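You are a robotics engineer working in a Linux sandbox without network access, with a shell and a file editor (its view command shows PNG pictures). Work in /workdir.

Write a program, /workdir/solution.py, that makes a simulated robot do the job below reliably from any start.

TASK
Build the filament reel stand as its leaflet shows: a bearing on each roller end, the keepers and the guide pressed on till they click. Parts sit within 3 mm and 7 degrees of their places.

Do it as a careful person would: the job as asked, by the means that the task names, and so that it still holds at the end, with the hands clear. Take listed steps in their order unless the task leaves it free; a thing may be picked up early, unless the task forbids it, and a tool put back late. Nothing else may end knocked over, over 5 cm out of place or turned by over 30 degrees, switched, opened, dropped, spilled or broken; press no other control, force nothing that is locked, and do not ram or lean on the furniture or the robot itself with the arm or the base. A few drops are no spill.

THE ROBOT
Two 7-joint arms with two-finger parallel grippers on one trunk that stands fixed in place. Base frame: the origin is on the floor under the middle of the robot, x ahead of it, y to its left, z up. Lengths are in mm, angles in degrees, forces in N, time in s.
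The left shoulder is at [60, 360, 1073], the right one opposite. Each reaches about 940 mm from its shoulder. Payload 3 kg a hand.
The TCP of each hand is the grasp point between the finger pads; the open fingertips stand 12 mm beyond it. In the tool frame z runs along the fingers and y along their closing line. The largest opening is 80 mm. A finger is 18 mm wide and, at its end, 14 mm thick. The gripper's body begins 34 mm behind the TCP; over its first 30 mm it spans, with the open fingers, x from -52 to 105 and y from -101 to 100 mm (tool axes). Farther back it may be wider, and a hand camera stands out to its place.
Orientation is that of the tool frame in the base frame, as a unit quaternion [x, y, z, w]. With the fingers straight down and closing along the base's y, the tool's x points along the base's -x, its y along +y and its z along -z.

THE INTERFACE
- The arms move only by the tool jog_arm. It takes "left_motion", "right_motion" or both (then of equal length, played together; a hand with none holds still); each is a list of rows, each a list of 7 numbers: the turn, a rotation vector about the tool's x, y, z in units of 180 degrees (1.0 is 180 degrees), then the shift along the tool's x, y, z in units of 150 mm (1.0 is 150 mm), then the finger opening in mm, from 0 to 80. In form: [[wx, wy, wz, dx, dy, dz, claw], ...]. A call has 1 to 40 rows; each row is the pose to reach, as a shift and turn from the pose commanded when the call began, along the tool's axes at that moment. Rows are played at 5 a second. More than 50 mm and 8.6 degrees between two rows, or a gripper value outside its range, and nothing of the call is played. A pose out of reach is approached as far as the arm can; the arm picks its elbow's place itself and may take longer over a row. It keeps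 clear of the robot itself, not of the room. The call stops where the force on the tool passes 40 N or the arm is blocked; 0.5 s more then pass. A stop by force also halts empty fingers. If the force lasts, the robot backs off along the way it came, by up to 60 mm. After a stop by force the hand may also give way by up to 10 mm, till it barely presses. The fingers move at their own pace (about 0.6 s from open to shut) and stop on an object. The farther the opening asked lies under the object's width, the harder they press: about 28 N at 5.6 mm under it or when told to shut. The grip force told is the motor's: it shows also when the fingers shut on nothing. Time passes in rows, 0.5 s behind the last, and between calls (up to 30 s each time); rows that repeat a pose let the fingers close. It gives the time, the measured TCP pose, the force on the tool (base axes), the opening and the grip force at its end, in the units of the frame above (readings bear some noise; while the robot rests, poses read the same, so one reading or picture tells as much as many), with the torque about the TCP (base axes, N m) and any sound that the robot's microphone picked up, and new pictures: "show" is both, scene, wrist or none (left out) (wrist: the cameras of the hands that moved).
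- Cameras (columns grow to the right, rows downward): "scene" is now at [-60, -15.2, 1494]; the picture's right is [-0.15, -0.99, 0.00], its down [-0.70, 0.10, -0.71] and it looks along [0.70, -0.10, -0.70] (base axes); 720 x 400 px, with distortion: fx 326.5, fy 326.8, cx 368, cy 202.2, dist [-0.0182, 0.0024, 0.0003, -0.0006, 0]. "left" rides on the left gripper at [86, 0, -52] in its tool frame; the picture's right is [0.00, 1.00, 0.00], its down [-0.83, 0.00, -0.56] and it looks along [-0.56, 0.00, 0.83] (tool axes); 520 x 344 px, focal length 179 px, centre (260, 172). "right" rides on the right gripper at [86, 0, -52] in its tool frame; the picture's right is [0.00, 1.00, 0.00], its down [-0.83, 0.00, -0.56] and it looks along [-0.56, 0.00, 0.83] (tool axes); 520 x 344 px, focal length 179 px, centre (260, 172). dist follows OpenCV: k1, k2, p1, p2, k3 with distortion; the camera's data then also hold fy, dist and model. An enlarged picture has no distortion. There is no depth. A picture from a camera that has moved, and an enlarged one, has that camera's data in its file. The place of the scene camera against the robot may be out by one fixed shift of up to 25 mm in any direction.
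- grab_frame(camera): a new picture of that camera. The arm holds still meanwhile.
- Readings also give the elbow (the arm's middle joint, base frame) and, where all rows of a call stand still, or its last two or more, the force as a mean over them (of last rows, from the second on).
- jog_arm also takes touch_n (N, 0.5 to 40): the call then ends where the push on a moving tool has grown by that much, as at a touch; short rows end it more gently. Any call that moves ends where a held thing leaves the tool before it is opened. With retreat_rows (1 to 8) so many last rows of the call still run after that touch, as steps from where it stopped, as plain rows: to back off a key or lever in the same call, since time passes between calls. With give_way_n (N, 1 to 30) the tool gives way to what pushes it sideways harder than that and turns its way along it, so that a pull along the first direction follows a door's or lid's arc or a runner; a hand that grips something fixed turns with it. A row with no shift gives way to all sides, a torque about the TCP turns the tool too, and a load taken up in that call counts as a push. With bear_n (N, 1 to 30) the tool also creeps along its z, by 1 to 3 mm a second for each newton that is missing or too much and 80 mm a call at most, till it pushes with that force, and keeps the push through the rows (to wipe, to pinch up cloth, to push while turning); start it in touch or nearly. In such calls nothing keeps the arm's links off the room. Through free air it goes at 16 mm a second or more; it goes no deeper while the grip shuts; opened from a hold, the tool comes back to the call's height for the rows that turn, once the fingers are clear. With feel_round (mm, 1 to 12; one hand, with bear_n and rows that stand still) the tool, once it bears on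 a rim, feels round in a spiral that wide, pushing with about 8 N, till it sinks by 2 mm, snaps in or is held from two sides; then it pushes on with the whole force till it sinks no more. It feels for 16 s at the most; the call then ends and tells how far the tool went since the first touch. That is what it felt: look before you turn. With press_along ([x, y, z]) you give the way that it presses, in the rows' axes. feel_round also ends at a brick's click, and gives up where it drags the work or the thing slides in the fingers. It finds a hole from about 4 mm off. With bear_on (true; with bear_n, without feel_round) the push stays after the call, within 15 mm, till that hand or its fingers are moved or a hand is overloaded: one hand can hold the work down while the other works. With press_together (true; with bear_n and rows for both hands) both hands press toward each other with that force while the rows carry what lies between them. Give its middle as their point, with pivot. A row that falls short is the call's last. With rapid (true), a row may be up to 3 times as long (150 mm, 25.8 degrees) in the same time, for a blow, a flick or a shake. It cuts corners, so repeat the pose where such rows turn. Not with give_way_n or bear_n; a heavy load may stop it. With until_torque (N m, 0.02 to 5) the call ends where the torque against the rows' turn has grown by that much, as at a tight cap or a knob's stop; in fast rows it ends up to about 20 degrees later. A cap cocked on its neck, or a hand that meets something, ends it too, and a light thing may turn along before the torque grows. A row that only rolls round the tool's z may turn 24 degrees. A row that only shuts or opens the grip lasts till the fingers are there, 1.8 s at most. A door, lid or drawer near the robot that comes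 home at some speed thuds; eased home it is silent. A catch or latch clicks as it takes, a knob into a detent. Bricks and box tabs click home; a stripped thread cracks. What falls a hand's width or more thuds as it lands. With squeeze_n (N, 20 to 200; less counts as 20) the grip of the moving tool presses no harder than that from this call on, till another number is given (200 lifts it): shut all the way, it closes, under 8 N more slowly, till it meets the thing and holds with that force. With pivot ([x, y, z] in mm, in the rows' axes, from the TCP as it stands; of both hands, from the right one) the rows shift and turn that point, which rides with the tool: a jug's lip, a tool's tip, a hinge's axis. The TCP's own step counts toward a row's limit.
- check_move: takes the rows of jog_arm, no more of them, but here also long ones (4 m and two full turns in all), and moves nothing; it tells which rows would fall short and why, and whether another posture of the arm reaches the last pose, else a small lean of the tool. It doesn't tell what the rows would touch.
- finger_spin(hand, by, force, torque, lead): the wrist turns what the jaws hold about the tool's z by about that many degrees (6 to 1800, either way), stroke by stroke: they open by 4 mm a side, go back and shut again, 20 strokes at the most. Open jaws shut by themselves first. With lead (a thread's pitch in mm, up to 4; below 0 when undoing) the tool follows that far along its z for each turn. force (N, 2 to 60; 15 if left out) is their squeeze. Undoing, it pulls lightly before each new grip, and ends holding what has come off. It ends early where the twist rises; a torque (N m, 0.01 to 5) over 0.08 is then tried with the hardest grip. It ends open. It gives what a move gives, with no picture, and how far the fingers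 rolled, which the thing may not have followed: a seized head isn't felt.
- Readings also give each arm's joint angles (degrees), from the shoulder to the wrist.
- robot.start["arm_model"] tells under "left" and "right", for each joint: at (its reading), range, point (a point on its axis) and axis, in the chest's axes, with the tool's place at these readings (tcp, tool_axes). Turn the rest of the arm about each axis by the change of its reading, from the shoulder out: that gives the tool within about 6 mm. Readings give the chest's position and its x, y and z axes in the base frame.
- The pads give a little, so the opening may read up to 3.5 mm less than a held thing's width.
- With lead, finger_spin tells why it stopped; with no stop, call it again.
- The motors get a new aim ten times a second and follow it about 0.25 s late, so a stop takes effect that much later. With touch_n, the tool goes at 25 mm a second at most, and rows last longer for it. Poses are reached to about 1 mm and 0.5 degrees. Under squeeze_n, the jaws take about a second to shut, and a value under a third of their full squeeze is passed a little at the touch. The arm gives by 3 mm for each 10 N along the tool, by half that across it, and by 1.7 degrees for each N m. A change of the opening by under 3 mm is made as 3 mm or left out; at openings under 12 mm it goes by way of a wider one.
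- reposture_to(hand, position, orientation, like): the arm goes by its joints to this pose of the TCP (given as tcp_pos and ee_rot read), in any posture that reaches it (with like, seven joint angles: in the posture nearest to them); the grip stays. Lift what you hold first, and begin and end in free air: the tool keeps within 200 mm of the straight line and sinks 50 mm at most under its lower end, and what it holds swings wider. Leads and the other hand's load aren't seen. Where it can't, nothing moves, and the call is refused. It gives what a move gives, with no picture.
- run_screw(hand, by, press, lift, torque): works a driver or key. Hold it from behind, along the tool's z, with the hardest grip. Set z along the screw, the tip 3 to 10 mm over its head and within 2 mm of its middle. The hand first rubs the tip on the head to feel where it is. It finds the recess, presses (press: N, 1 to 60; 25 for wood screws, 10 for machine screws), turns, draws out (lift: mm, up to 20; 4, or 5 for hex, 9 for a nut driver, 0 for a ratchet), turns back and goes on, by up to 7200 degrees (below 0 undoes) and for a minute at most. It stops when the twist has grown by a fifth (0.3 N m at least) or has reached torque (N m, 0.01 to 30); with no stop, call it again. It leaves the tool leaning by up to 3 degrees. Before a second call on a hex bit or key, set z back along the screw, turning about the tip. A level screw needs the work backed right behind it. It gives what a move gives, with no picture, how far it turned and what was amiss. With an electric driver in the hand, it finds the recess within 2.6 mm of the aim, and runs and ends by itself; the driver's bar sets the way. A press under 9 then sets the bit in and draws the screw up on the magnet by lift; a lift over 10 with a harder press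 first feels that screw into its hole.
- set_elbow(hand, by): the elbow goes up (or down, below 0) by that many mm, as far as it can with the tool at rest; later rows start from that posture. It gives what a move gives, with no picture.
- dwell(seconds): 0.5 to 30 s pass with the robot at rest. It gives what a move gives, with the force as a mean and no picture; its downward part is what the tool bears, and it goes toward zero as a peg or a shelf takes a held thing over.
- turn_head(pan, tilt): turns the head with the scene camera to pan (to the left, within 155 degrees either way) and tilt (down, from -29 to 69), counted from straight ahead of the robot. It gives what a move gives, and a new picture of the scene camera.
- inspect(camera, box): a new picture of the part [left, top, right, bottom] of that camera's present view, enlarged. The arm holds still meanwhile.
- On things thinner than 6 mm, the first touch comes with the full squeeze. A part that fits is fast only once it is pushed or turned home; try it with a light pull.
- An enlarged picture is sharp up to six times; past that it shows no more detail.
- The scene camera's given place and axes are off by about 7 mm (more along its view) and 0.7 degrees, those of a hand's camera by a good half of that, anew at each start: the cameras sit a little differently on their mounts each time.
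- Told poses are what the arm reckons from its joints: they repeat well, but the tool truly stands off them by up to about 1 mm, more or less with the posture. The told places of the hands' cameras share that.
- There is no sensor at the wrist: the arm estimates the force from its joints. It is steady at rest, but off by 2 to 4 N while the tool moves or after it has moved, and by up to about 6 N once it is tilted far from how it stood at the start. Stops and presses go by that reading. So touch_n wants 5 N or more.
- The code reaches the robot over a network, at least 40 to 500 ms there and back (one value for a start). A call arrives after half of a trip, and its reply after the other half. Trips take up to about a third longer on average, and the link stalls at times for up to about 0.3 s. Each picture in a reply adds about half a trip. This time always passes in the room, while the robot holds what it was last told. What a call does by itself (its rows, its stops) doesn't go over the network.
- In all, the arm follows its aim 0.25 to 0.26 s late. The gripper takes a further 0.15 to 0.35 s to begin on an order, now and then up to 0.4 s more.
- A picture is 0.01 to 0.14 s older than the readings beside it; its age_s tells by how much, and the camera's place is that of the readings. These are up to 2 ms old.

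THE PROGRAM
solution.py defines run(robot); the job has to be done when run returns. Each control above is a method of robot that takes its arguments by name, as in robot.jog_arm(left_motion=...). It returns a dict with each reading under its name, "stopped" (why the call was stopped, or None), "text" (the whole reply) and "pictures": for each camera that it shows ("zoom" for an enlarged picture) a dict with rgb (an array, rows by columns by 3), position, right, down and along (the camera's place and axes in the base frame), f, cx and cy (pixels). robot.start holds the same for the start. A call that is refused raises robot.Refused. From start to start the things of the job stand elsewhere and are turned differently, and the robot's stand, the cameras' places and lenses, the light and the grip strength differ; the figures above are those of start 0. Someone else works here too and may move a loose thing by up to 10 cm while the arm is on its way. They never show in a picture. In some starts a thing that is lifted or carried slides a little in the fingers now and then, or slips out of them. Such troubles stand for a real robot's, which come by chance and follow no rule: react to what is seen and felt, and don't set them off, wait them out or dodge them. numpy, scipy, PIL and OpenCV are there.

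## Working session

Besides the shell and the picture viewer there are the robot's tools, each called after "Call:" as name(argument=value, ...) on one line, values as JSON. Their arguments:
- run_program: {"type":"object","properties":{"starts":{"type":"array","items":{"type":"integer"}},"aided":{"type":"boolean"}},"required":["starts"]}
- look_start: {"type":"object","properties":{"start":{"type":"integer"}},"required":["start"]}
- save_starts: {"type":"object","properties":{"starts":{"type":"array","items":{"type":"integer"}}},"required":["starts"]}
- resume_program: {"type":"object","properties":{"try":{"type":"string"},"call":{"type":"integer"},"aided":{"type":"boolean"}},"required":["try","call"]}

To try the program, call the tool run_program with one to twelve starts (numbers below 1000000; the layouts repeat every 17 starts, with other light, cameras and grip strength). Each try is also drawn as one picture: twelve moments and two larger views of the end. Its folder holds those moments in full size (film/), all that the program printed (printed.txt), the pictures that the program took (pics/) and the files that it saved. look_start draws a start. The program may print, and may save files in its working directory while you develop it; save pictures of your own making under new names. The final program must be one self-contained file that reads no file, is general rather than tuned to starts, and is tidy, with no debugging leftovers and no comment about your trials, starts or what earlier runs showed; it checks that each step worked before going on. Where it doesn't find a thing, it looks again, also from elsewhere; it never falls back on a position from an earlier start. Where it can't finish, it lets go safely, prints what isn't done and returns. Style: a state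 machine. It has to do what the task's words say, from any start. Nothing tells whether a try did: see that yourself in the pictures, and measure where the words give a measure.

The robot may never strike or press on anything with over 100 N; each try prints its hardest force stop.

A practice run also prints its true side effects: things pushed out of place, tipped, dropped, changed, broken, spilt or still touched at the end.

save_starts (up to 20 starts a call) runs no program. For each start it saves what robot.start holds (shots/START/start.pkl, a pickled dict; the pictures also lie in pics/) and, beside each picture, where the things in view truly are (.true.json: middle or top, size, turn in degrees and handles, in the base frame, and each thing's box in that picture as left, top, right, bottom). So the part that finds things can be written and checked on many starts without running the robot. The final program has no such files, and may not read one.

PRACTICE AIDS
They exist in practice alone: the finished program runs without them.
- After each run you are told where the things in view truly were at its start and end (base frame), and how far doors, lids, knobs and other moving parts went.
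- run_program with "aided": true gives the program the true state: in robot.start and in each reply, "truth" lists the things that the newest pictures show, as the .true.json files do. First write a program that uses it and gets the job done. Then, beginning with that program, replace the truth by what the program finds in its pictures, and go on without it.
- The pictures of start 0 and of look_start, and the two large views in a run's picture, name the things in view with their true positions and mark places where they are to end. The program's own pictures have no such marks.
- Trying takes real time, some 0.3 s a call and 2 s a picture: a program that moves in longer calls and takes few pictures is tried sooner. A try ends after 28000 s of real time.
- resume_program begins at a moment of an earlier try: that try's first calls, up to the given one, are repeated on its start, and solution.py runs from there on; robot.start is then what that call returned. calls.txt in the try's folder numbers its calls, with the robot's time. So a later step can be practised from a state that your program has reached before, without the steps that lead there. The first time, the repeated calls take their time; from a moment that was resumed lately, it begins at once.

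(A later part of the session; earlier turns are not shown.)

View /workdir/runs/002_start1/pics/000_scene.png

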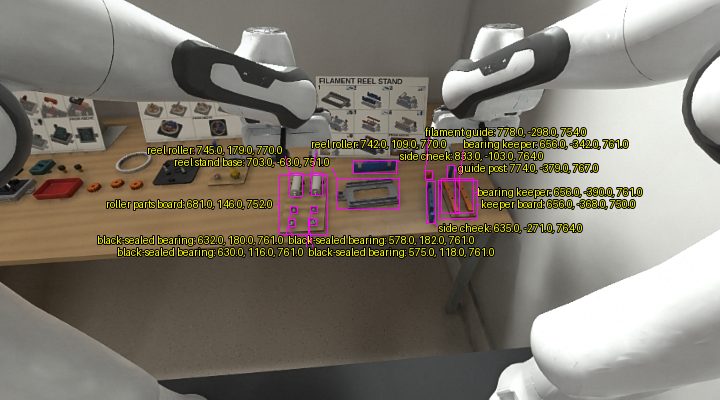

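```bash
cd /workdir && cat > solution.py <<'EOF'
def run(robot):
    for box in ([312,72,436,160],[315,85,355,112],[350,85,392,112],[388,85,432,112],[315,108,355,135],[350,108,392,135],[388,108,432,135],[315,130,355,158],[350,130,392,158],[388,130,432,158],
                [270,150,390,240],[330,150,410,215],[410,160,490,228],[270,165,335,235]):
        r=robot.inspect(camera="scene", box=box)
        p=r["pictures"]["zoom"]
        print(box,p["rgb"].shape,p["f"],p["cx"],p["cy"],p["along"])
    print(r["text"])
    print(robot.start.get("truth"))
EOF
python3 - <<'EOF'
import json,glob
for s in range(17):
    T={}
    for c in ('scene','left','right'):
        for t in json.load(open(f'/workdir/shots/{s}/pics/000_{c}.true.json'))['things']:
            T[(t['name'],tuple(t['centre']))]=t
    print('---',s)
    for k,t in sorted(T.items()):
        print('  ',t['name'],t['centre'],t['size'],t['yaw'],t['tilt'],t['foot_top_z'], {a:b for a,b in t.items() if a not in('name','centre','size','yaw','tilt','foot_top_z','box')} or '')
EOF
```

```text
--- 0
   bearing keeper [643.0, -371.0, 761.0] [160.0, 15.0, 16.0] -10.0 0 [753.0, 769.0] 
   bearing keeper [651.0, -324.0, 761.0] [160.0, 15.0, 16.0] -10.0 0 [753.0, 769.0] 
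   black-sealed bearing [642.0, 144.0, 761.0] [22.0, 22.0, 7.0] -63.0 0 [758.0, 765.0] 
   black-sealed bearing [671.0, 87.0, 761.0] [22.0, 22.0, 7.0] -63.0 0 [758.0, 765.0] 
   black-sealed bearing [692.0, 169.0, 761.0] [22.0, 22.0, 7.0] -63.0 0 [758.0, 765.0] 
   black-sealed bearing [720.0, 112.0, 761.0] [22.0, 22.0, 7.0] -63.0 0 [758.0, 765.0] 
   filament guide [771.0, -399.0, 754.0] [18.0, 18.0, 28.0] 51.0 0 [740.0, 768.0] 
   guide post [851.0, -266.0, 767.0] [14.0, 14.0, 54.0] -145.0 0 [740.0, 794.0] 
   keeper board [647.0, -349.0, 750.0] [84.0, 176.0, 20.0] -100.0 0 [740.0, 760.0] 
   reel roller [790.0, 222.0, 770.0] [34.0, 34.0, 108.0] -63.0 90 [750.0, 790.0] 
   reel roller [822.0, 159.0, 770.0] [34.0, 34.0, 108.0] -63.0 90 [750.0, 790.0] 
   reel stand base [635.0, -92.0, 751.0] [210.0, 123.0, 22.0] 112.0 0 [740.0, 762.0] 
   roller parts board [751.0, 163.0, 752.0] [136.0, 260.0, 24.0] -63.0 0 [740.0, 764.0] 
   side cheek [652.0, -251.0, 764.0] [160.0, 12.0, 47.0] -7.0 0 [740.0, 787.0] 
   side cheek [799.0, -99.0, 764.0] [160.0, 12.0, 47.0] -104.0 0 [740.0, 787.0] 
   sun gear [827.0, 408.0, 780.0] [34.0, 34.0, 54.0] -90.0 0 [753.0, 807.0] 
--- 1
   bearing keeper [656.0, -390.0, 761.0] [160.0, 15.0, 16.0] 0.0 0 [753.0, 769.0] 
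   bearing keeper [656.0, -342.0, 761.0] [160.0, 15.0, 16.0] 0.0 0 [753.0, 769.0] 
   black-sealed bearing [575.0, 118.0, 761.0] [22.0, 22.0, 7.0] -92.0 0 [758.0, 765.0] 
   black-sealed bearing [578.0, 182.0, 761.0] [22.0, 22.0, 7.0] -92.0 0 [758.0, 765.0] 
   black-sealed bearing [630.0, 116.0, 761.0] [22.0, 22.0, 7.0] -92.0 0 [758.0, 765.0] 
   black-sealed bearing [632.0, 180.0, 761.0] [22.0, 22.0, 7.0] -92.0 0 [758.0, 765.0] 
   filament guide [778.0, -298.0, 754.0] [18.0, 18.0, 28.0] -61.0 0 [740.0, 768.0] 
   guide post [774.0, -379.0, 767.0] [14.0, 14.0, 54.0] 164.0 0 [740.0, 794.0] 
   keeper board [656.0, -368.0, 750.0] [84.0, 176.0, 20.0] -90.0 0 [740.0, 760.0] 
   reel roller [742.0, 109.0, 770.0] [34.0, 34.0, 108.0] -92.0 90 [750.0, 790.0] 
   reel roller [745.0, 179.0, 770.0] [34.0, 34.0, 108.0] -92.0 90 [750.0, 790.0] 
   reel stand base [703.0, -63.0, 751.0] [210.0, 123.0, 22.0] 94.0 0 [740.0, 762.0] 
   roller parts board [681.0, 146.0, 752.0] [136.0, 260.0, 24.0] -92.0 0 [740.0, 764.0] 
   side cheek [635.0, -271.0, 764.0] [160.0, 12.0, 47.0] -10.0 0 [740.0, 787.0] 
   side cheek [833.0, -103.0, 764.0] [160.0, 12.0, 47.0] -89.0 0 [740.0, 787.0] 
--- 2
   bearing keeper [635.0, -385.0, 761.0] [160.0, 15.0, 16.0] -12.0 0 [753.0, 769.0] 
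   bearing keeper [645.0, -338.0, 761.0] [160.0, 15.0, 16.0] -12.0 0 [753.0, 769.0] 
   black-sealed bearing [661.0, 160.0, 761.0] [22.0, 22.0, 7.0] -81.0 0 [758.0, 765.0] 
   black-sealed bearing [671.0, 97.0, 761.0] [22.0, 22.0, 7.0] -81.0 0 [758.0, 765.0] 
   black-sealed bearing [716.0, 169.0, 761.0] [22.0, 22.0, 7.0] -81.0 0 [758.0, 765.0] 
   black-sealed bearing [725.0, 105.0, 761.0] [22.0, 22.0, 7.0] -81.0 0 [758.0, 765.0] 
   filament guide [767.0, -338.0, 754.0] [18.0, 18.0, 28.0] 28.0 0 [740.0, 768.0] 
   guide post [567.0, -45.0, 767.0] [14.0, 14.0, 54.0] 179.0 0 [740.0, 794.0] 
   keeper board [640.0, -363.0, 750.0] [84.0, 176.0, 20.0] -102.0 0 [740.0, 760.0] 
   reel roller [826.0, 189.0, 770.0] [34.0, 34.0, 108.0] -81.0 90 [750.0, 790.0] 
   reel roller [837.0, 119.0, 770.0] [34.0, 34.0, 108.0] -81.0 90 [750.0, 790.0] 
   reel stand base [702.0, -88.0, 751.0] [210.0, 123.0, 22.0] 58.0 0 [740.0, 762.0] 
   roller parts board [770.0, 145.0, 752.0] [136.0, 260.0, 24.0] -81.0 0 [740.0, 764.0] 
   side cheek [671.0, -256.0, 764.0] [160.0, 12.0, 47.0] 4.0 0 [740.0, 787.0] 
   side cheek [873.0, -123.0, 764.0] [160.0, 12.0, 47.0] -107.0 0 [740.0, 787.0] 
--- 3
   bearing keeper [679.0, -425.0, 761.0] [160.0, 15.0, 16.0] 7.0 0 [753.0, 769.0] 
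   bearing keeper [685.0, -473.0, 761.0] [160.0, 15.0, 16.0] 7.0 0 [753.0, 769.0] 
   black-sealed bearing [585.0, 30.0, 761.0] [22.0, 22.0, 7.0] -93.0 0 [758.0, 765.0] 
   black-sealed bearing [588.0, 94.0, 761.0] [22.0, 22.0, 7.0] -93.0 0 [758.0, 765.0] 
   black-sealed bearing [640.0, 28.0, 761.0] [22.0, 22.0, 7.0] -93.0 0 [758.0, 765.0] 
   black-sealed bearing [643.0, 92.0, 761.0] [22.0, 22.0, 7.0] -93.0 0 [758.0, 765.0] 
   filament guide [814.0, -523.0, 754.0] [18.0, 18.0, 28.0] -115.0 0 [740.0, 768.0] 
   guide post [866.0, -288.0, 767.0] [14.0, 14.0, 54.0] 113.0 0 [740.0, 794.0] 
   keeper board [682.0, -450.0, 750.0] [84.0, 176.0, 20.0] -83.0 0 [740.0, 760.0] 
   reel roller [752.0, 20.0, 770.0] [34.0, 34.0, 108.0] -93.0 90 [750.0, 790.0] 
   reel roller [755.0, 90.0, 770.0] [34.0, 34.0, 108.0] -93.0 90 [750.0, 790.0] 
   reel stand base [654.0, -179.0, 751.0] [210.0, 123.0, 22.0] -54.0 0 [740.0, 762.0] 
   roller parts board [691.0, 57.0, 752.0] [136.0, 260.0, 24.0] -93.0 0 [740.0, 764.0] 
   side cheek [622.0, -348.0, 764.0] [160.0, 12.0, 47.0] 16.0 0 [740.0, 787.0] 
   side cheek [878.0, -159.0, 764.0] [160.0, 12.0, 47.0] -112.0 0 [740.0, 787.0] 
--- 4
   bearing keeper [689.0, -367.0, 761.0] [160.0, 15.0, 16.0] 18.0 0 [753.0, 769.0] 
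   bearing keeper [703.0, -413.0, 761.0] [160.0, 15.0, 16.0] 18.0 0 [753.0, 769.0] 
   black-sealed bearing [646.0, 188.0, 761.0] [22.0, 22.0, 7.0] -88.0 0 [758.0, 765.0] 
   black-sealed bearing [648.0, 124.0, 761.0] [22.0, 22.0, 7.0] -88.0 0 [758.0, 765.0] 
   black-sealed bearing [701.0, 190.0, 761.0] [22.0, 22.0, 7.0] -88.0 0 [758.0, 765.0] 
   black-sealed bearing [703.0, 126.0, 761.0] [22.0, 22.0, 7.0] -88.0 0 [758.0, 765.0] 
   filament guide [898.0, -272.0, 754.0] [18.0, 18.0, 28.0] 20.0 0 [740.0, 768.0] 
   guide post [779.0, -249.0, 767.0] [14.0, 14.0, 54.0] 125.0 0 [740.0, 794.0] 
   keeper board [696.0, -392.0, 750.0] [84.0, 176.0, 20.0] -72.0 0 [740.0, 760.0] 
   reel roller [813.0, 196.0, 770.0] [34.0, 34.0, 108.0] -88.0 90 [750.0, 790.0] 
   reel roller [815.0, 126.0, 770.0] [34.0, 34.0, 108.0] -88.0 90 [750.0, 790.0] 
   reel stand base [670.0, -64.0, 751.0] [210.0, 123.0, 22.0] -116.0 0 [740.0, 762.0] 
   roller parts board [752.0, 159.0, 752.0] [136.0, 260.0, 24.0] -88.0 0 [740.0, 764.0] 
   side cheek [753.0, -285.0, 764.0] [160.0, 12.0, 47.0] -2.0 0 [740.0, 787.0] 
   side cheek [877.0, -93.0, 764.0] [160.0, 12.0, 47.0] -109.0 0 [740.0, 787.0] 
   sun gear [827.0, 408.0, 780.0] [34.0, 34.0, 54.0] -90.0 0 [753.0, 807.0] 
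--- 5
   bearing keeper [692.0, -451.0, 761.0] [160.0, 15.0, 16.0] 8.0 0 [753.0, 769.0] 
   bearing keeper [699.0, -499.0, 761.0] [160.0, 15.0, 16.0] 8.0 0 [753.0, 769.0] 
   black-sealed bearing [630.0, 21.0, 761.0] [22.0, 22.0, 7.0] -61.0 0 [758.0, 765.0] 
   black-sealed bearing [661.0, -35.0, 761.0] [22.0, 22.0, 7.0] -61.0 0 [758.0, 765.0] 
   black-sealed bearing [678.0, 48.0, 761.0] [22.0, 22.0, 7.0] -61.0 0 [758.0, 765.0] 
   black-sealed bearing [709.0, -8.0, 761.0] [22.0, 22.0, 7.0] -61.0 0 [758.0, 765.0] 
   filament guide [770.0, -143.0, 754.0] [18.0, 18.0, 28.0] -78.0 0 [740.0, 768.0] 
   guide post [826.0, -124.0, 767.0] [14.0, 14.0, 54.0] 134.0 0 [740.0, 794.0] 
   keeper board [696.0, -477.0, 750.0] [84.0, 176.0, 20.0] -82.0 0 [740.0, 760.0] 
   reel roller [774.0, 105.0, 770.0] [34.0, 34.0, 108.0] -61.0 90 [750.0, 790.0] 
   reel roller [808.0, 44.0, 770.0] [34.0, 34.0, 108.0] -61.0 90 [750.0, 790.0] 
   reel stand base [655.0, -211.0, 751.0] [210.0, 123.0, 22.0] 104.0 0 [740.0, 762.0] 
   roller parts board [737.0, 44.0, 752.0] [136.0, 260.0, 24.0] -61.0 0 [740.0, 764.0] 
   side cheek [713.0, -382.0, 764.0] [160.0, 12.0, 47.0] -10.0 0 [740.0, 787.0] 
   side cheek [870.0, -236.0, 764.0] [160.0, 12.0, 47.0] -110.0 0 [740.0, 787.0] 
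   sun gear [827.0, 308.0, 780.0] [34.0, 34.0, 54.0] -90.0 0 [753.0, 807.0] 
--- 6
   bearing keeper [760.0, -376.0, 761.0] [160.0, 15.0, 16.0] -14.0 0 [753.0, 769.0] 
   bearing keeper [772.0, -329.0, 761.0] [160.0, 15.0, 16.0] -14.0 0 [753.0, 769.0] 
   black-sealed bearing [584.0, 103.0, 761.0] [22.0, 22.0, 7.0] -64.0 0 [758.0, 765.0] 
   black-sealed bearing [613.0, 46.0, 761.0] [22.0, 22.0, 7.0] -64.0 0 [758.0, 765.0] 
   black-sealed bearing [634.0, 127.0, 761.0] [22.0, 22.0, 7.0] -64.0 0 [758.0, 765.0] 
   black-sealed bearing [662.0, 70.0, 761.0] [22.0, 22.0, 7.0] -64.0 0 [758.0, 765.0] 
   filament guide [805.0, -234.0, 754.0] [18.0, 18.0, 28.0] -14.0 0 [740.0, 768.0] 
   guide post [696.0, -454.0, 767.0] [14.0, 14.0, 54.0] -97.0 0 [740.0, 794.0] 
   keeper board [766.0, -354.0, 750.0] [84.0, 176.0, 20.0] -104.0 0 [740.0, 760.0] 
   reel roller [732.0, 180.0, 770.0] [34.0, 34.0, 108.0] -64.0 90 [750.0, 790.0] 
   reel roller [764.0, 118.0, 770.0] [34.0, 34.0, 108.0] -64.0 90 [750.0, 790.0] 
   reel stand base [656.0, -101.0, 751.0] [210.0, 123.0, 22.0] 168.0 0 [740.0, 762.0] 
   roller parts board [693.0, 121.0, 752.0] [136.0, 260.0, 24.0] -64.0 0 [740.0, 764.0] 
   side cheek [639.0, -262.0, 764.0] [160.0, 12.0, 47.0] 0.0 0 [740.0, 787.0] 
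   side cheek [826.0, -116.0, 764.0] [160.0, 12.0, 47.0] -78.0 0 [740.0, 787.0] 
--- 7
   bearing keeper [673.0, -374.0, 761.0] [160.0, 15.0, 16.0] -5.0 0 [753.0, 769.0] 
   bearing keeper [677.0, -326.0, 761.0] [160.0, 15.0, 16.0] -5.0 0 [753.0, 769.0] 
   black-sealed bearing [581.0, 131.0, 761.0] [22.0, 22.0, 7.0] -97.0 0 [758.0, 765.0] 
   black-sealed bearing [589.0, 195.0, 761.0] [22.0, 22.0, 7.0] -97.0 0 [758.0, 765.0] 
   black-sealed bearing [635.0, 124.0, 761.0] [22.0, 22.0, 7.0] -97.0 0 [758.0, 765.0] 
   black-sealed bearing [643.0, 188.0, 761.0] [22.0, 22.0, 7.0] -97.0 0 [758.0, 765.0] 
   filament guide [782.0, -493.0, 754.0] [18.0, 18.0, 28.0] 72.0 0 [740.0, 768.0] 
   guide post [874.0, -391.0, 767.0] [14.0, 14.0, 54.0] -108.0 0 [740.0, 794.0] 
   keeper board [674.0, -352.0, 750.0] [84.0, 176.0, 20.0] -95.0 0 [740.0, 760.0] 
   reel roller [746.0, 108.0, 770.0] [34.0, 34.0, 108.0] -97.0 90 [750.0, 790.0] 
   reel roller [755.0, 177.0, 770.0] [34.0, 34.0, 108.0] -97.0 90 [750.0, 790.0] 
   reel stand base [677.0, -79.0, 751.0] [210.0, 123.0, 22.0] -50.0 0 [740.0, 762.0] 
   roller parts board [689.0, 150.0, 752.0] [136.0, 260.0, 24.0] -97.0 0 [740.0, 764.0] 
   side cheek [724.0, -272.0, 764.0] [160.0, 12.0, 47.0] -5.0 0 [740.0, 787.0] 
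   side cheek [859.0, -159.0, 764.0] [160.0, 12.0, 47.0] -79.0 0 [740.0, 787.0] 
--- 8
   bearing keeper [767.0, -352.0, 761.0] [160.0, 15.0, 16.0] 2.0 0 [753.0, 769.0] 
   bearing keeper [768.0, -400.0, 761.0] [160.0, 15.0, 16.0] 2.0 0 [753.0, 769.0] 
   black-sealed bearing [579.0, 115.0, 761.0] [22.0, 22.0, 7.0] -91.0 0 [758.0, 765.0] 
   black-sealed bearing [580.0, 179.0, 761.0] [22.0, 22.0, 7.0] -91.0 0 [758.0, 765.0] 
   black-sealed bearing [634.0, 114.0, 761.0] [22.0, 22.0, 7.0] -91.0 0 [758.0, 765.0] 
   black-sealed bearing [635.0, 178.0, 761.0] [22.0, 22.0, 7.0] -91.0 0 [758.0, 765.0] 
   filament guide [836.0, -292.0, 754.0] [18.0, 18.0, 28.0] -153.0 0 [740.0, 768.0] 
   guide post [862.0, -247.0, 767.0] [14.0, 14.0, 54.0] -151.0 0 [740.0, 794.0] 
   keeper board [767.0, -378.0, 750.0] [84.0, 176.0, 20.0] -88.0 0 [740.0, 760.0] 
   reel roller [746.0, 109.0, 770.0] [34.0, 34.0, 108.0] -91.0 90 [750.0, 790.0] 
   reel roller [747.0, 179.0, 770.0] [34.0, 34.0, 108.0] -91.0 90 [750.0, 790.0] 
   reel stand base [660.0, -119.0, 751.0] [210.0, 123.0, 22.0] -169.0 0 [740.0, 762.0] 
   roller parts board [685.0, 145.0, 752.0] [136.0, 260.0, 24.0] -91.0 0 [740.0, 764.0] 
   side cheek [724.0, -261.0, 764.0] [160.0, 12.0, 47.0] -18.0 0 [740.0, 787.0] 
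   side cheek [829.0, -80.0, 764.0] [160.0, 12.0, 47.0] -69.0 0 [740.0, 787.0] 
--- 9
   bearing keeper [665.0, -325.0, 761.0] [160.0, 15.0, 16.0] 7.0 0 [753.0, 769.0] 
   bearing keeper [671.0, -372.0, 761.0] [160.0, 15.0, 16.0] 7.0 0 [753.0, 769.0] 
   black-sealed bearing [644.0, 96.0, 761.0] [22.0, 22.0, 7.0] -91.0 0 [758.0, 765.0] 
   black-sealed bearing [645.0, 160.0, 761.0] [22.0, 22.0, 7.0] -91.0 0 [758.0, 765.0] 
   black-sealed bearing [699.0, 95.0, 761.0] [22.0, 22.0, 7.0] -91.0 0 [758.0, 765.0] 
   black-sealed bearing [700.0, 159.0, 761.0] [22.0, 22.0, 7.0] -91.0 0 [758.0, 765.0] 
   filament guide [797.0, -196.0, 754.0] [18.0, 18.0, 28.0] -74.0 0 [740.0, 768.0] 
   guide post [554.0, -118.0, 767.0] [14.0, 14.0, 54.0] -154.0 0 [740.0, 794.0] 
   keeper board [668.0, -350.0, 750.0] [84.0, 176.0, 20.0] -83.0 0 [740.0, 760.0] 
   reel roller [811.0, 91.0, 770.0] [34.0, 34.0, 108.0] -91.0 90 [750.0, 790.0] 
   reel roller [812.0, 161.0, 770.0] [34.0, 34.0, 108.0] -91.0 90 [750.0, 790.0] 
   reel stand base [649.0, -92.0, 751.0] [210.0, 123.0, 22.0] -89.0 0 [740.0, 762.0] 
   roller parts board [750.0, 126.0, 752.0] [136.0, 260.0, 24.0] -91.0 0 [740.0, 764.0] 
   side cheek [738.0, -257.0, 764.0] [160.0, 12.0, 47.0] -6.0 0 [740.0, 787.0] 
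   side cheek [750.0, -59.0, 764.0] [160.0, 12.0, 47.0] -87.0 0 [740.0, 787.0] 
--- 10
   bearing keeper [678.0, -317.0, 761.0] [160.0, 15.0, 16.0] 6.0 0 [753.0, 769.0] 
   bearing keeper [683.0, -365.0, 761.0] [160.0, 15.0, 16.0] 6.0 0 [753.0, 769.0] 
   black-sealed bearing [599.0, 175.0, 761.0] [22.0, 22.0, 7.0] -86.0 0 [758.0, 765.0] 
   black-sealed bearing [603.0, 111.0, 761.0] [22.0, 22.0, 7.0] -86.0 0 [758.0, 765.0] 
   black-sealed bearing [654.0, 179.0, 761.0] [22.0, 22.0, 7.0] -86.0 0 [758.0, 765.0] 
   black-sealed bearing [658.0, 115.0, 761.0] [22.0, 22.0, 7.0] -86.0 0 [758.0, 765.0] 
   filament guide [858.0, -239.0, 754.0] [18.0, 18.0, 28.0] 143.0 0 [740.0, 768.0] 
   guide post [797.0, -323.0, 767.0] [14.0, 14.0, 54.0] -151.0 0 [740.0, 794.0] 
   keeper board [681.0, -343.0, 750.0] [84.0, 176.0, 20.0] -84.0 0 [740.0, 760.0] 
   reel roller [765.0, 190.0, 770.0] [34.0, 34.0, 108.0] -86.0 90 [750.0, 790.0] 
   reel roller [770.0, 120.0, 770.0] [34.0, 34.0, 108.0] -86.0 90 [750.0, 790.0] 
   reel stand base [679.0, -118.0, 751.0] [210.0, 123.0, 22.0] 27.0 0 [740.0, 762.0] 
   roller parts board [706.0, 151.0, 752.0] [136.0, 260.0, 24.0] -86.0 0 [740.0, 764.0] 
   side cheek [703.0, -260.0, 764.0] [160.0, 12.0, 47.0] -7.0 0 [740.0, 787.0] 
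   side cheek [841.0, -89.0, 764.0] [160.0, 12.0, 47.0] -96.0 0 [740.0, 787.0] 
--- 11
   bearing keeper [734.0, -363.0, 761.0] [160.0, 15.0, 16.0] -6.0 0 [753.0, 769.0] 
   bearing keeper [739.0, -316.0, 761.0] [160.0, 15.0, 16.0] -6.0 0 [753.0, 769.0] 
   black-sealed bearing [647.0, 131.0, 761.0] [22.0, 22.0, 7.0] -95.0 0 [758.0, 765.0] 
   black-sealed bearing [653.0, 195.0, 761.0] [22.0, 22.0, 7.0] -95.0 0 [758.0, 765.0] 
   black-sealed bearing [702.0, 126.0, 761.0] [22.0, 22.0, 7.0] -95.0 0 [758.0, 765.0] 
   black-sealed bearing [708.0, 190.0, 761.0] [22.0, 22.0, 7.0] -95.0 0 [758.0, 765.0] 
   filament guide [769.0, -184.0, 754.0] [18.0, 18.0, 28.0] 86.0 0 [740.0, 768.0] 
   guide post [555.0, -348.0, 767.0] [14.0, 14.0, 54.0] -77.0 0 [740.0, 794.0] 
   keeper board [736.0, -341.0, 750.0] [84.0, 176.0, 20.0] -96.0 0 [740.0, 760.0] 
   reel roller [813.0, 113.0, 770.0] [34.0, 34.0, 108.0] -95.0 90 [750.0, 790.0] 
   reel roller [819.0, 183.0, 770.0] [34.0, 34.0, 108.0] -95.0 90 [750.0, 790.0] 
   reel stand base [694.0, -91.0, 751.0] [210.0, 123.0, 22.0] 2.0 0 [740.0, 762.0] 
   roller parts board [755.0, 153.0, 752.0] [136.0, 260.0, 24.0] -95.0 0 [740.0, 764.0] 
   side cheek [640.0, -216.0, 764.0] [160.0, 12.0, 47.0] -11.0 0 [740.0, 787.0] 
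   side cheek [848.0, -117.0, 764.0] [160.0, 12.0, 47.0] -85.0 0 [740.0, 787.0] 
   sun gear [827.0, 408.0, 780.0] [34.0, 34.0, 54.0] -90.0 0 [753.0, 807.0] 
--- 12
   bearing keeper [669.0, -391.0, 761.0] [160.0, 15.0, 16.0] -10.0 0 [753.0, 769.0] 
   bearing keeper [677.0, -344.0, 761.0] [160.0, 15.0, 16.0] -10.0 0 [753.0, 769.0] 
   black-sealed bearing [602.0, 166.0, 761.0] [22.0, 22.0, 7.0] -86.0 0 [758.0, 765.0] 
   black-sealed bearing [607.0, 102.0, 761.0] [22.0, 22.0, 7.0] -86.0 0 [758.0, 765.0] 
   black-sealed bearing [657.0, 170.0, 761.0] [22.0, 22.0, 7.0] -86.0 0 [758.0, 765.0] 
   black-sealed bearing [662.0, 106.0, 761.0] [22.0, 22.0, 7.0] -86.0 0 [758.0, 765.0] 
   filament guide [801.0, -295.0, 754.0] [18.0, 18.0, 28.0] 133.0 0 [740.0, 768.0] 
   guide post [609.0, -190.0, 767.0] [14.0, 14.0, 54.0] -127.0 0 [740.0, 794.0] 
   keeper board [672.0, -369.0, 750.0] [84.0, 176.0, 20.0] -100.0 0 [740.0, 760.0] 
   reel roller [768.0, 182.0, 770.0] [34.0, 34.0, 108.0] -86.0 90 [750.0, 790.0] 
   reel roller [774.0, 112.0, 770.0] [34.0, 34.0, 108.0] -86.0 90 [750.0, 790.0] 
   reel stand base [720.0, -125.0, 751.0] [210.0, 123.0, 22.0] -84.0 0 [740.0, 762.0] 
   roller parts board [709.0, 142.0, 752.0] [136.0, 260.0, 24.0] -86.0 0 [740.0, 764.0] 
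   side cheek [628.0, -283.0, 764.0] [160.0, 12.0, 47.0] -6.0 0 [740.0, 787.0] 
   side cheek [829.0, -61.0, 764.0] [160.0, 12.0, 47.0] -101.0 0 [740.0, 787.0] 
   sun gear [827.0, 408.0, 780.0] [34.0, 34.0, 54.0] -90.0 0 [753.0, 807.0] 
--- 13
   bearing keeper [646.0, -399.0, 761.0] [160.0, 15.0, 16.0] -26.0 0 [753.0, 769.0] 
   bearing keeper [666.0, -356.0, 761.0] [160.0, 15.0, 16.0] -26.0 0 [753.0, 769.0] 
   black-sealed bearing [614.0, 151.0, 761.0] [22.0, 22.0, 7.0] -79.0 0 [758.0, 765.0] 
   black-sealed bearing [626.0, 88.0, 761.0] [22.0, 22.0, 7.0] -79.0 0 [758.0, 765.0] 
   black-sealed bearing [668.0, 162.0, 761.0] [22.0, 22.0, 7.0] -79.0 0 [758.0, 765.0] 
   black-sealed bearing [680.0, 99.0, 761.0] [22.0, 22.0, 7.0] -79.0 0 [758.0, 765.0] 
   filament guide [884.0, -361.0, 754.0] [18.0, 18.0, 28.0] -144.0 0 [740.0, 768.0] 
   guide post [623.0, -225.0, 767.0] [14.0, 14.0, 54.0] 170.0 0 [740.0, 794.0] 
   keeper board [655.0, -379.0, 750.0] [84.0, 176.0, 20.0] -116.0 0 [740.0, 760.0] 
   reel roller [777.0, 186.0, 770.0] [34.0, 34.0, 108.0] -79.0 90 [750.0, 790.0] 
   reel roller [791.0, 117.0, 770.0] [34.0, 34.0, 108.0] -79.0 90 [750.0, 790.0] 
   reel stand base [690.0, -86.0, 751.0] [210.0, 123.0, 22.0] 166.0 0 [740.0, 762.0] 
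   roller parts board [723.0, 140.0, 752.0] [136.0, 260.0, 24.0] -79.0 0 [740.0, 764.0] 
   side cheek [739.0, -229.0, 764.0] [160.0, 12.0, 47.0] -16.0 0 [740.0, 787.0] 
   side cheek [860.0, -68.0, 764.0] [160.0, 12.0, 47.0] -90.0 0 [740.0, 787.0] 
   sun gear [827.0, 408.0, 780.0] [34.0, 34.0, 54.0] -90.0 0 [753.0, 807.0] 
--- 14
   bearing keeper [789.0, -403.0, 761.0] [160.0, 15.0, 16.0] -32.0 0 [753.0, 769.0] 
   bearing keeper [814.0, -362.0, 761.0] [160.0, 15.0, 16.0] -32.0 0 [753.0, 769.0] 
   black-sealed bearing [615.0, 139.0, 761.0] [22.0, 22.0, 7.0] -98.0 0 [758.0, 765.0] 
   black-sealed bearing [624.0, 202.0, 761.0] [22.0, 22.0, 7.0] -98.0 0 [758.0, 765.0] 
   black-sealed bearing [670.0, 131.0, 761.0] [22.0, 22.0, 7.0] -98.0 0 [758.0, 765.0] 
   black-sealed bearing [679.0, 194.0, 761.0] [22.0, 22.0, 7.0] -98.0 0 [758.0, 765.0] 
   filament guide [804.0, -246.0, 754.0] [18.0, 18.0, 28.0] -119.0 0 [740.0, 768.0] 
   guide post [902.0, -99.0, 767.0] [14.0, 14.0, 54.0] 133.0 0 [740.0, 794.0] 
   keeper board [801.0, -384.0, 750.0] [84.0, 176.0, 20.0] -122.0 0 [740.0, 760.0] 
   reel roller [780.0, 112.0, 770.0] [34.0, 34.0, 108.0] -98.0 90 [750.0, 790.0] 
   reel roller [790.0, 181.0, 770.0] [34.0, 34.0, 108.0] -98.0 90 [750.0, 790.0] 
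   reel stand base [680.0, -112.0, 751.0] [210.0, 123.0, 22.0] 107.0 0 [740.0, 762.0] 
   roller parts board [724.0, 155.0, 752.0] [136.0, 260.0, 24.0] -98.0 0 [740.0, 764.0] 
   side cheek [695.0, -263.0, 764.0] [160.0, 12.0, 47.0] 0.0 0 [740.0, 787.0] 
   side cheek [832.0, -81.0, 764.0] [160.0, 12.0, 47.0] -85.0 0 [740.0, 787.0] 
   sun gear [827.0, 408.0, 780.0] [34.0, 34.0, 54.0] -90.0 0 [753.0, 807.0] 
--- 15
   bearing keeper [726.0, -429.0, 761.0] [160.0, 15.0, 16.0] -8.0 0 [753.0, 769.0] 
   bearing keeper [733.0, -382.0, 761.0] [160.0, 15.0, 16.0] -8.0 0 [753.0, 769.0] 
   black-sealed bearing [571.0, 145.0, 761.0] [22.0, 22.0, 7.0] -86.0 0 [758.0, 765.0] 
   black-sealed bearing [576.0, 81.0, 761.0] [22.0, 22.0, 7.0] -86.0 0 [758.0, 765.0] 
   black-sealed bearing [626.0, 149.0, 761.0] [22.0, 22.0, 7.0] -86.0 0 [758.0, 765.0] 
   black-sealed bearing [631.0, 85.0, 761.0] [22.0, 22.0, 7.0] -86.0 0 [758.0, 765.0] 
   filament guide [907.0, -335.0, 754.0] [18.0, 18.0, 28.0] -82.0 0 [740.0, 768.0] 
   guide post [843.0, -222.0, 767.0] [14.0, 14.0, 54.0] -86.0 0 [740.0, 794.0] 
   red-sealed bearing [827.0, 474.0, 761.0] [22.0, 22.0, 7.0] -90.0 0 [758.0, 765.0] 
   reel roller [738.0, 160.0, 770.0] [34.0, 34.0, 108.0] -86.0 90 [750.0, 790.0] 
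   reel roller [743.0, 90.0, 770.0] [34.0, 34.0, 108.0] -86.0 90 [750.0, 790.0] 
   reel stand base [686.0, -123.0, 751.0] [210.0, 123.0, 22.0] 175.0 0 [740.0, 762.0] 
   roller parts board [679.0, 121.0, 752.0] [136.0, 260.0, 24.0] -86.0 0 [740.0, 764.0] 
   side cheek [709.0, -309.0, 764.0] [160.0, 12.0, 47.0] 14.0 0 [740.0, 787.0] 
   side cheek [860.0, -26.0, 764.0] [160.0, 12.0, 47.0] -103.0 0 [740.0, 787.0] 
   sun gear [827.0, 408.0, 780.0] [34.0, 34.0, 54.0] -90.0 0 [753.0, 807.0] 
--- 16
   bearing keeper [664.0, -346.0, 761.0] [160.0, 15.0, 16.0] 12.0 0 [753.0, 769.0] 
   bearing keeper [675.0, -393.0, 761.0] [160.0, 15.0, 16.0] 12.0 0 [753.0, 769.0] 
   black-sealed bearing [589.0, 143.0, 761.0] [22.0, 22.0, 7.0] -104.0 0 [758.0, 765.0] 
   black-sealed bearing [604.0, 205.0, 761.0] [22.0, 22.0, 7.0] -104.0 0 [758.0, 765.0] 
   black-sealed bearing [642.0, 130.0, 761.0] [22.0, 22.0, 7.0] -104.0 0 [758.0, 765.0] 
   black-sealed bearing [657.0, 192.0, 761.0] [22.0, 22.0, 7.0] -104.0 0 [758.0, 765.0] 
   filament guide [906.0, -317.0, 754.0] [18.0, 18.0, 28.0] 97.0 0 [740.0, 768.0] 
   guide post [850.0, -357.0, 767.0] [14.0, 14.0, 54.0] 4.0 0 [740.0, 794.0] 
   keeper board [670.0, -371.0, 750.0] [84.0, 176.0, 20.0] -78.0 0 [740.0, 760.0] 
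   reel roller [750.0, 101.0, 770.0] [34.0, 34.0, 108.0] -104.0 90 [750.0, 790.0] 
   reel roller [767.0, 169.0, 770.0] [34.0, 34.0, 108.0] -104.0 90 [750.0, 790.0] 
   reel stand base [672.0, -109.0, 751.0] [210.0, 123.0, 22.0] 118.0 0 [740.0, 762.0] 
   roller parts board [698.0, 149.0, 752.0] [136.0, 260.0, 24.0] -104.0 0 [740.0, 764.0] 
   side cheek [653.0, -257.0, 764.0] [160.0, 12.0, 47.0] 0.0 0 [740.0, 787.0] 
   side cheek [857.0, -114.0, 764.0] [160.0, 12.0, 47.0] -96.0 0 [740.0, 787.0] 
```

Call:
run_program(starts=[1], aided=true)

```text
start 1: the program ran to its end; ended at 6 s after 14 calls; force stops 0; side effects: none; picture: runs/003_start1/film.png
truly, at the start (base frame, mm): reel stand base middle [703.0, -63.0, 751.0], turned 94.0 degrees; side cheek middle [833.0, -103.0, 764.0], turned -89.0 degrees; side cheek middle [635.0, -271.0, 764.0], turned -10.0 degrees; reel roller middle [745.0, 179.0, 770.0], turned -92.0 degrees; black-sealed bearing middle [578.0, 182.0, 761.0], turned -92.0 degrees; black-sealed bearing middle [575.0, 118.0, 761.0], turned -92.0 degrees; reel roller middle [742.0, 109.0, 770.0], turned -92.0 degrees; black-sealed bearing middle [632.0, 180.0, 761.0], turned -92.0 degrees; black-sealed bearing middle [630.0, 116.0, 761.0], turned -92.0 degrees; guide post middle [774.0, -379.0, 767.0], turned 164.0 degrees; bearing keeper middle [656.0, -342.0, 761.0], turned 0.0 degrees; bearing keeper middle [656.0, -390.0, 761.0], turned 0.0 degrees; filament guide middle [778.0, -298.0, 754.0], turned -61.0 degrees; roller parts board middle [681.0, 146.0, 752.0], turned -92.0 degrees; keeper board middle [656.0, -368.0, 750.0], turned -90.0 degrees
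truly, at the end (base frame, mm): reel stand base middle [703.0, -63.0, 751.0], turned 94.0 degrees; side cheek middle [833.0, -103.0, 764.0], turned -89.0 degrees; side cheek middle [635.0, -271.0, 764.0], turned -10.0 degrees; reel roller middle [745.0, 179.0, 770.0], turned -92.0 degrees; black-sealed bearing middle [578.0, 182.0, 761.0], turned -92.0 degrees; black-sealed bearing middle [575.0, 118.0, 761.0], turned -92.0 degrees; reel roller middle [742.0, 109.0, 770.0], turned -92.0 degrees; black-sealed bearing middle [632.0, 180.0, 761.0], turned -92.0 degrees; black-sealed bearing middle [630.0, 116.0, 761.0], turned -92.0 degrees; guide post middle [774.0, -379.0, 767.0], turned 164.0 degrees; bearing keeper middle [656.0, -342.0, 761.0], turned 0.0 degrees; bearing keeper middle [656.0, -390.0, 761.0], turned 0.0 degrees; filament guide middle [778.0, -298.0, 754.0], turned -61.0 degrees; roller parts board middle [681.0, 146.0, 752.0], turned -92.0 degrees; keeper board middle [656.0, -368.0, 750.0], turned -90.0 degrees
231.2 [ 0.7051 -0.0599 -0.7065]
[330, 150, 410, 215] (399, 720, 3) 1856.7 347.7 320.1 [ 0.7051 -0.0599 -0.7065]
[410, 160, 490, 228] (399, 720, 3) 1767.0 -120.4 247.3 [ 0.7051 -0.0599 -0.7065]
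[270, 165, 335, 235] (399, 720, 3) 1722.1 733.2 211.7 [ 0.7051 -0.0599 -0.7065]
5.69 times; it has an f, cx and cy of its own
[{'name': 'reel stand base', 'centre': [703.0, -63.0, 751.0], 'size': [210.0, 123.0, 22.0], 'yaw': 94.0, 'tilt': 0, 'foot_top_z': [740.0, 762.0]}, {'name': 'side cheek', 'centre': [833.0, -103.0, 764.0], 'size': [160.0, 12.0, 47.0], 'yaw': -89.0, 'tilt': 0, 'foot_top_z': [740.0, 787.0]}, {'name': 'side cheek', 'centre': [635.0, -271.0, 764.0], 'size': [160.0, 12.0, 47.0], 'yaw': -10.0, 'tilt': 0, 'foot_top_z': [740.0, 787.0]}, {'name': 'reel roller', 'centre': [745.0, 179.0, 770.0], 'size': [34.0, 34.0, 108.0], 'yaw': -92.0, 'tilt': 90, 'foot_top_z': [750.0, 790.0]}, {'name': 'black-sealed bearing', 'centre': [578.0, 182.0, 761.0], 'size': [22.0, 22.0, 7.0], 'yaw': -92.0, 'tilt': 0, 'foot_top_z': [758.0, 765.0]}, {'name': 'black-sealed bearing', 'centre': [575.0, 118.0, 761.0], 'size': [22.0, 22.0, 7.0], 'yaw': -92.0, 'tilt': 0, 'foot_top_z': [758.0, 765.0]}, {'name': 'reel roller', 'centre': [742.0, 109.0, 770.0], 'size': [34.0, 34.0, 108.0], 'yaw': -92.0, 'tilt': 90, 'foot_top_z': [750.0, 790.0]}, {'name': 'black-sealed bearing', 'centre': [632.0, 180.0, 761.0], 'size': [22.0, 22.0, 7.0], 'yaw': -92.0, 'tilt': 0, 'foot_top_z': [758.0, 765.0]}, {'name': 'black-sealed bearing', 'centre': [630.0, 116.0, 761.0], 'size': [22.0, 22.0, 7.0], 'yaw': -92.0, 'tilt': 0, 'foot_top_z': [758.0, 765.0]}, {'name': 'guide post', 'centre': [774.0, -379.0, 767.0], 'size': [14.0, 14.0, 54.0], 'yaw': 164.0, 'tilt': 0, 'foot_top_z': [740.0, 794.0]}, {'name': 'bearing keeper', 'centre': [656.0, -342.0, 761.0], 'size': [160.0, 15.0, 16.0], 'yaw': 0.0, 'tilt': 0, 'foot_top_z': [753.0, 769.0]}, {'name': 'bearing keeper', 'centre': [656.0, -390.0, 761.0], 'size': [160.0,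 15.0, 16.0], 'yaw': 0.0, 'tilt': 0, 'foot_top_z': [753.0, 769.0]}, {'name': 'filament guide', 'centre': [778.0, -298.0, 754.0], 'size': [18.0, 18.0, 28.0], 'yaw': -61.0, 'tilt': 0, 'foot_top_z': [740.0, 768.0]}, {'name': 'roller parts board', 'centre': [681.0, 146.0, 752.0], 'size': [136.0, 260.0, 24.0], 'yaw': -92.0, 'tilt': 0, 'foot_top_z': [740.0, 764.0]}, {'name': 'keeper board', 'centre': [656.0, -368.0, 750.0], 'size': [84.0, 176.0, 20.0], 'yaw': -90.0, 'tilt': 0, 'foot_top_z': [740.0, 760.0]}]
```

```bash
cd /workdir && ls runs/003_start1 runs/003_start1/*; cat runs/003_start1/calls.txt
```

```text
runs/003_start1/calls.txt
runs/003_start1/film.png
runs/003_start1/printed.txt
runs/003_start1/solution.py

runs/003_start1:
calls.txt
film
film.png
pics
printed.txt
solution.py

runs/003_start1/film:
00_0s.png
01_0s.png
02_0s.png
03_5s.png
04_5s.png
05_5s.png
06_5s.png
07_5s.png
08_5s.png
09_6s.png
10_6s.png
11_6s.png

runs/003_start1/pics:
000_left.json
000_left.png
000_right.json
000_right.png
000_scene.json
000_scene.png
001_zoom.json
001_zoom.png
002_zoom.json
002_zoom.png
003_zoom.json
003_zoom.png
004_zoom.json
004_zoom.png
005_zoom.json
005_zoom.png
006_zoom.json
006_zoom.png
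007_zoom.json
007_zoom.png
008_zoom.json
008_zoom.png
009_zoom.json
009_zoom.png
010_zoom.json
010_zoom.png
011_zoom.json
011_zoom.png
012_zoom.json
012_zoom.png
014_zoom.json
014_zoom.png
015_zoom.json
015_zoom.png
1 0.2 s inspect
2 0.6 s inspect
3 1.1 s inspect
4 1.6 s inspect
5 2.0 s inspect
6 2.5 s inspect
7 2.9 s inspect
8 3.4 s inspect
9 3.9 s inspect
10 4.3 s inspect
11 4.8 s inspect
12 5.2 s inspect
13 5.7 s inspect
14 6.1 s inspect
```

View /workdir/runs/003_start1/film.png

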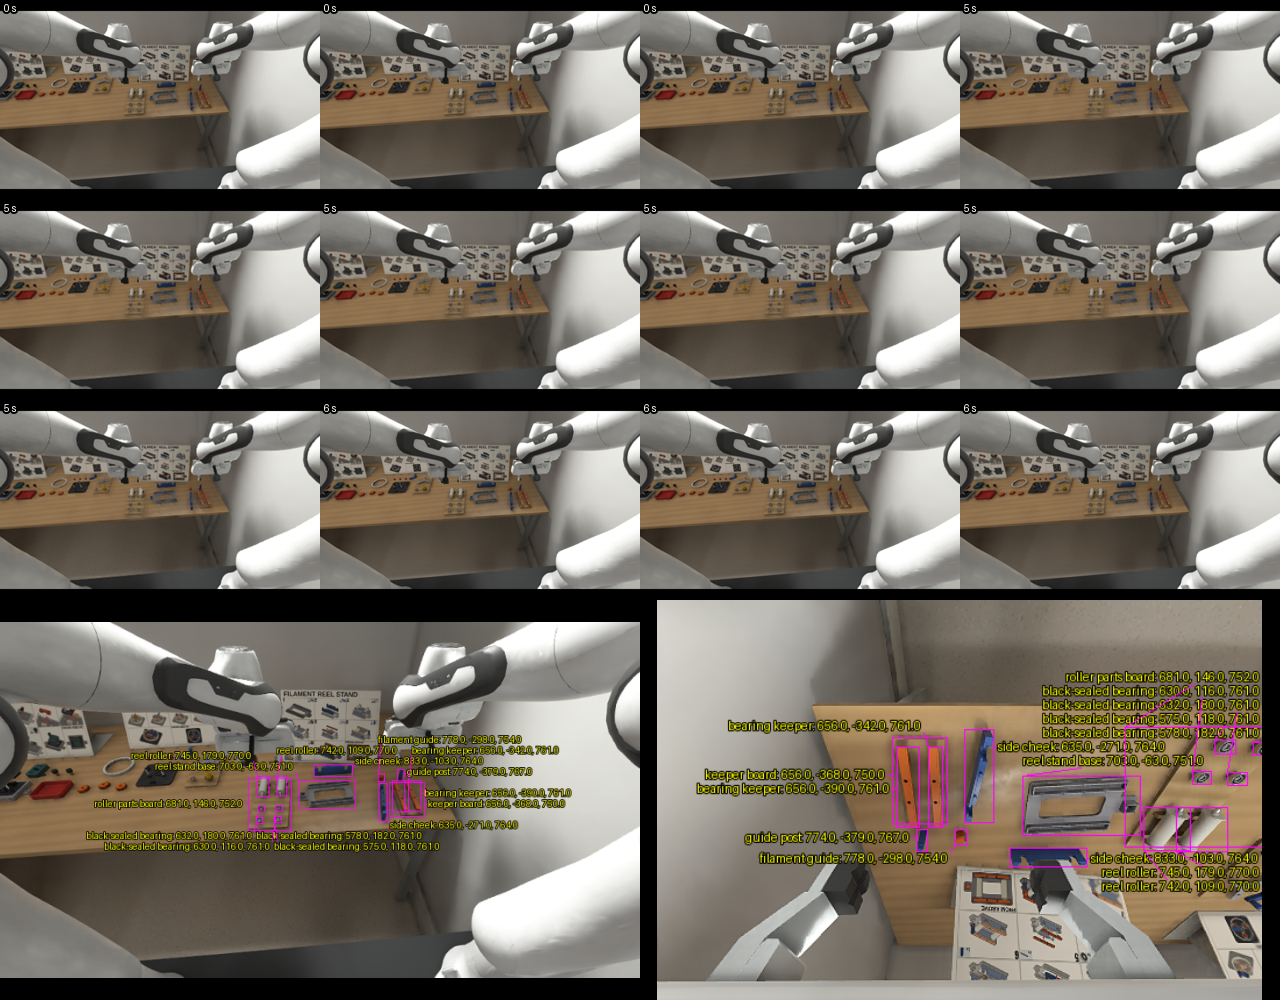

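View /workdir/runs/003_start1/pics/001_zoom.png

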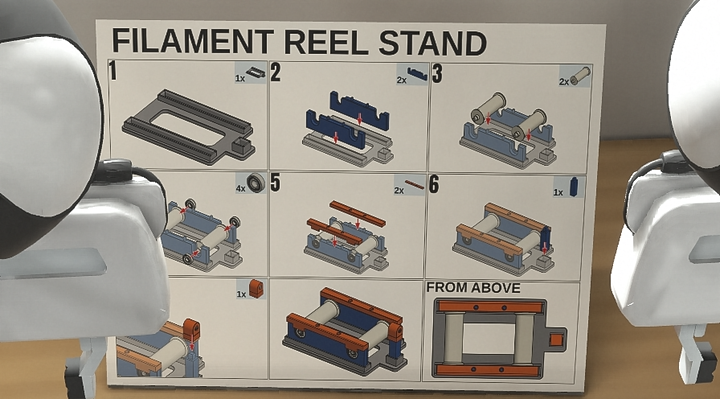

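```bash
cd /workdir && mkdir -p tools view && cat > tools/mont.py <<'EOF'
import sys,cv2,numpy as np
def mont(files,out,cols=2,scale=1.0,label=True):
    ims=[]
    for f in files:
        im=cv2.imread(f) if isinstance(f,str) else f
        if scale!=1: im=cv2.resize(im,None,fx=scale,fy=scale,interpolation=cv2.INTER_AREA if scale<1 else cv2.INTER_CUBIC)
        if label and isinstance(f,str): cv2.putText(im,f.split('/')[-1][:-4],(3,14),0,0.45,(0,255,255),1)
        ims.append(im)
    h=max(i.shape[0] for i in ims);w=max(i.shape[1] for i in ims)
    rows=(len(ims)+cols-1)//cols
    M=np.zeros((rows*h,cols*w,3),np.uint8)
    for k,i in enumerate(ims):
        M[k//cols*h:k//cols*h+i.shape[0],k%cols*w:k%cols*w+i.shape[1]]=i
    cv2.imwrite(out,M)
if __name__=='__main__':
    mont(sys.argv[4:],sys.argv[1],int(sys.argv[2]),float(sys.argv[3]))
EOF
P=runs/003_start1/pics; python3 tools/mont.py view/a.png 2 1 $P/00[2-7]_zoom.png;  python3 tools/mont.py view/b.png 2 1 $P/00[89]_zoom.png $P/01[0245]_zoom.png; cat $P/002_zoom.json
```

```text
{"position": [-59.5, -8.9, 1493.7], "right": [-0.0846, -0.9964, 0.0], "down": [-0.704, 0.0598, -0.7077], "along": [0.7051, -0.0599, -0.7065], "f": 4428.3, "cx": 843.9, "cy": 1719.2, "age_s": 0.098}
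```

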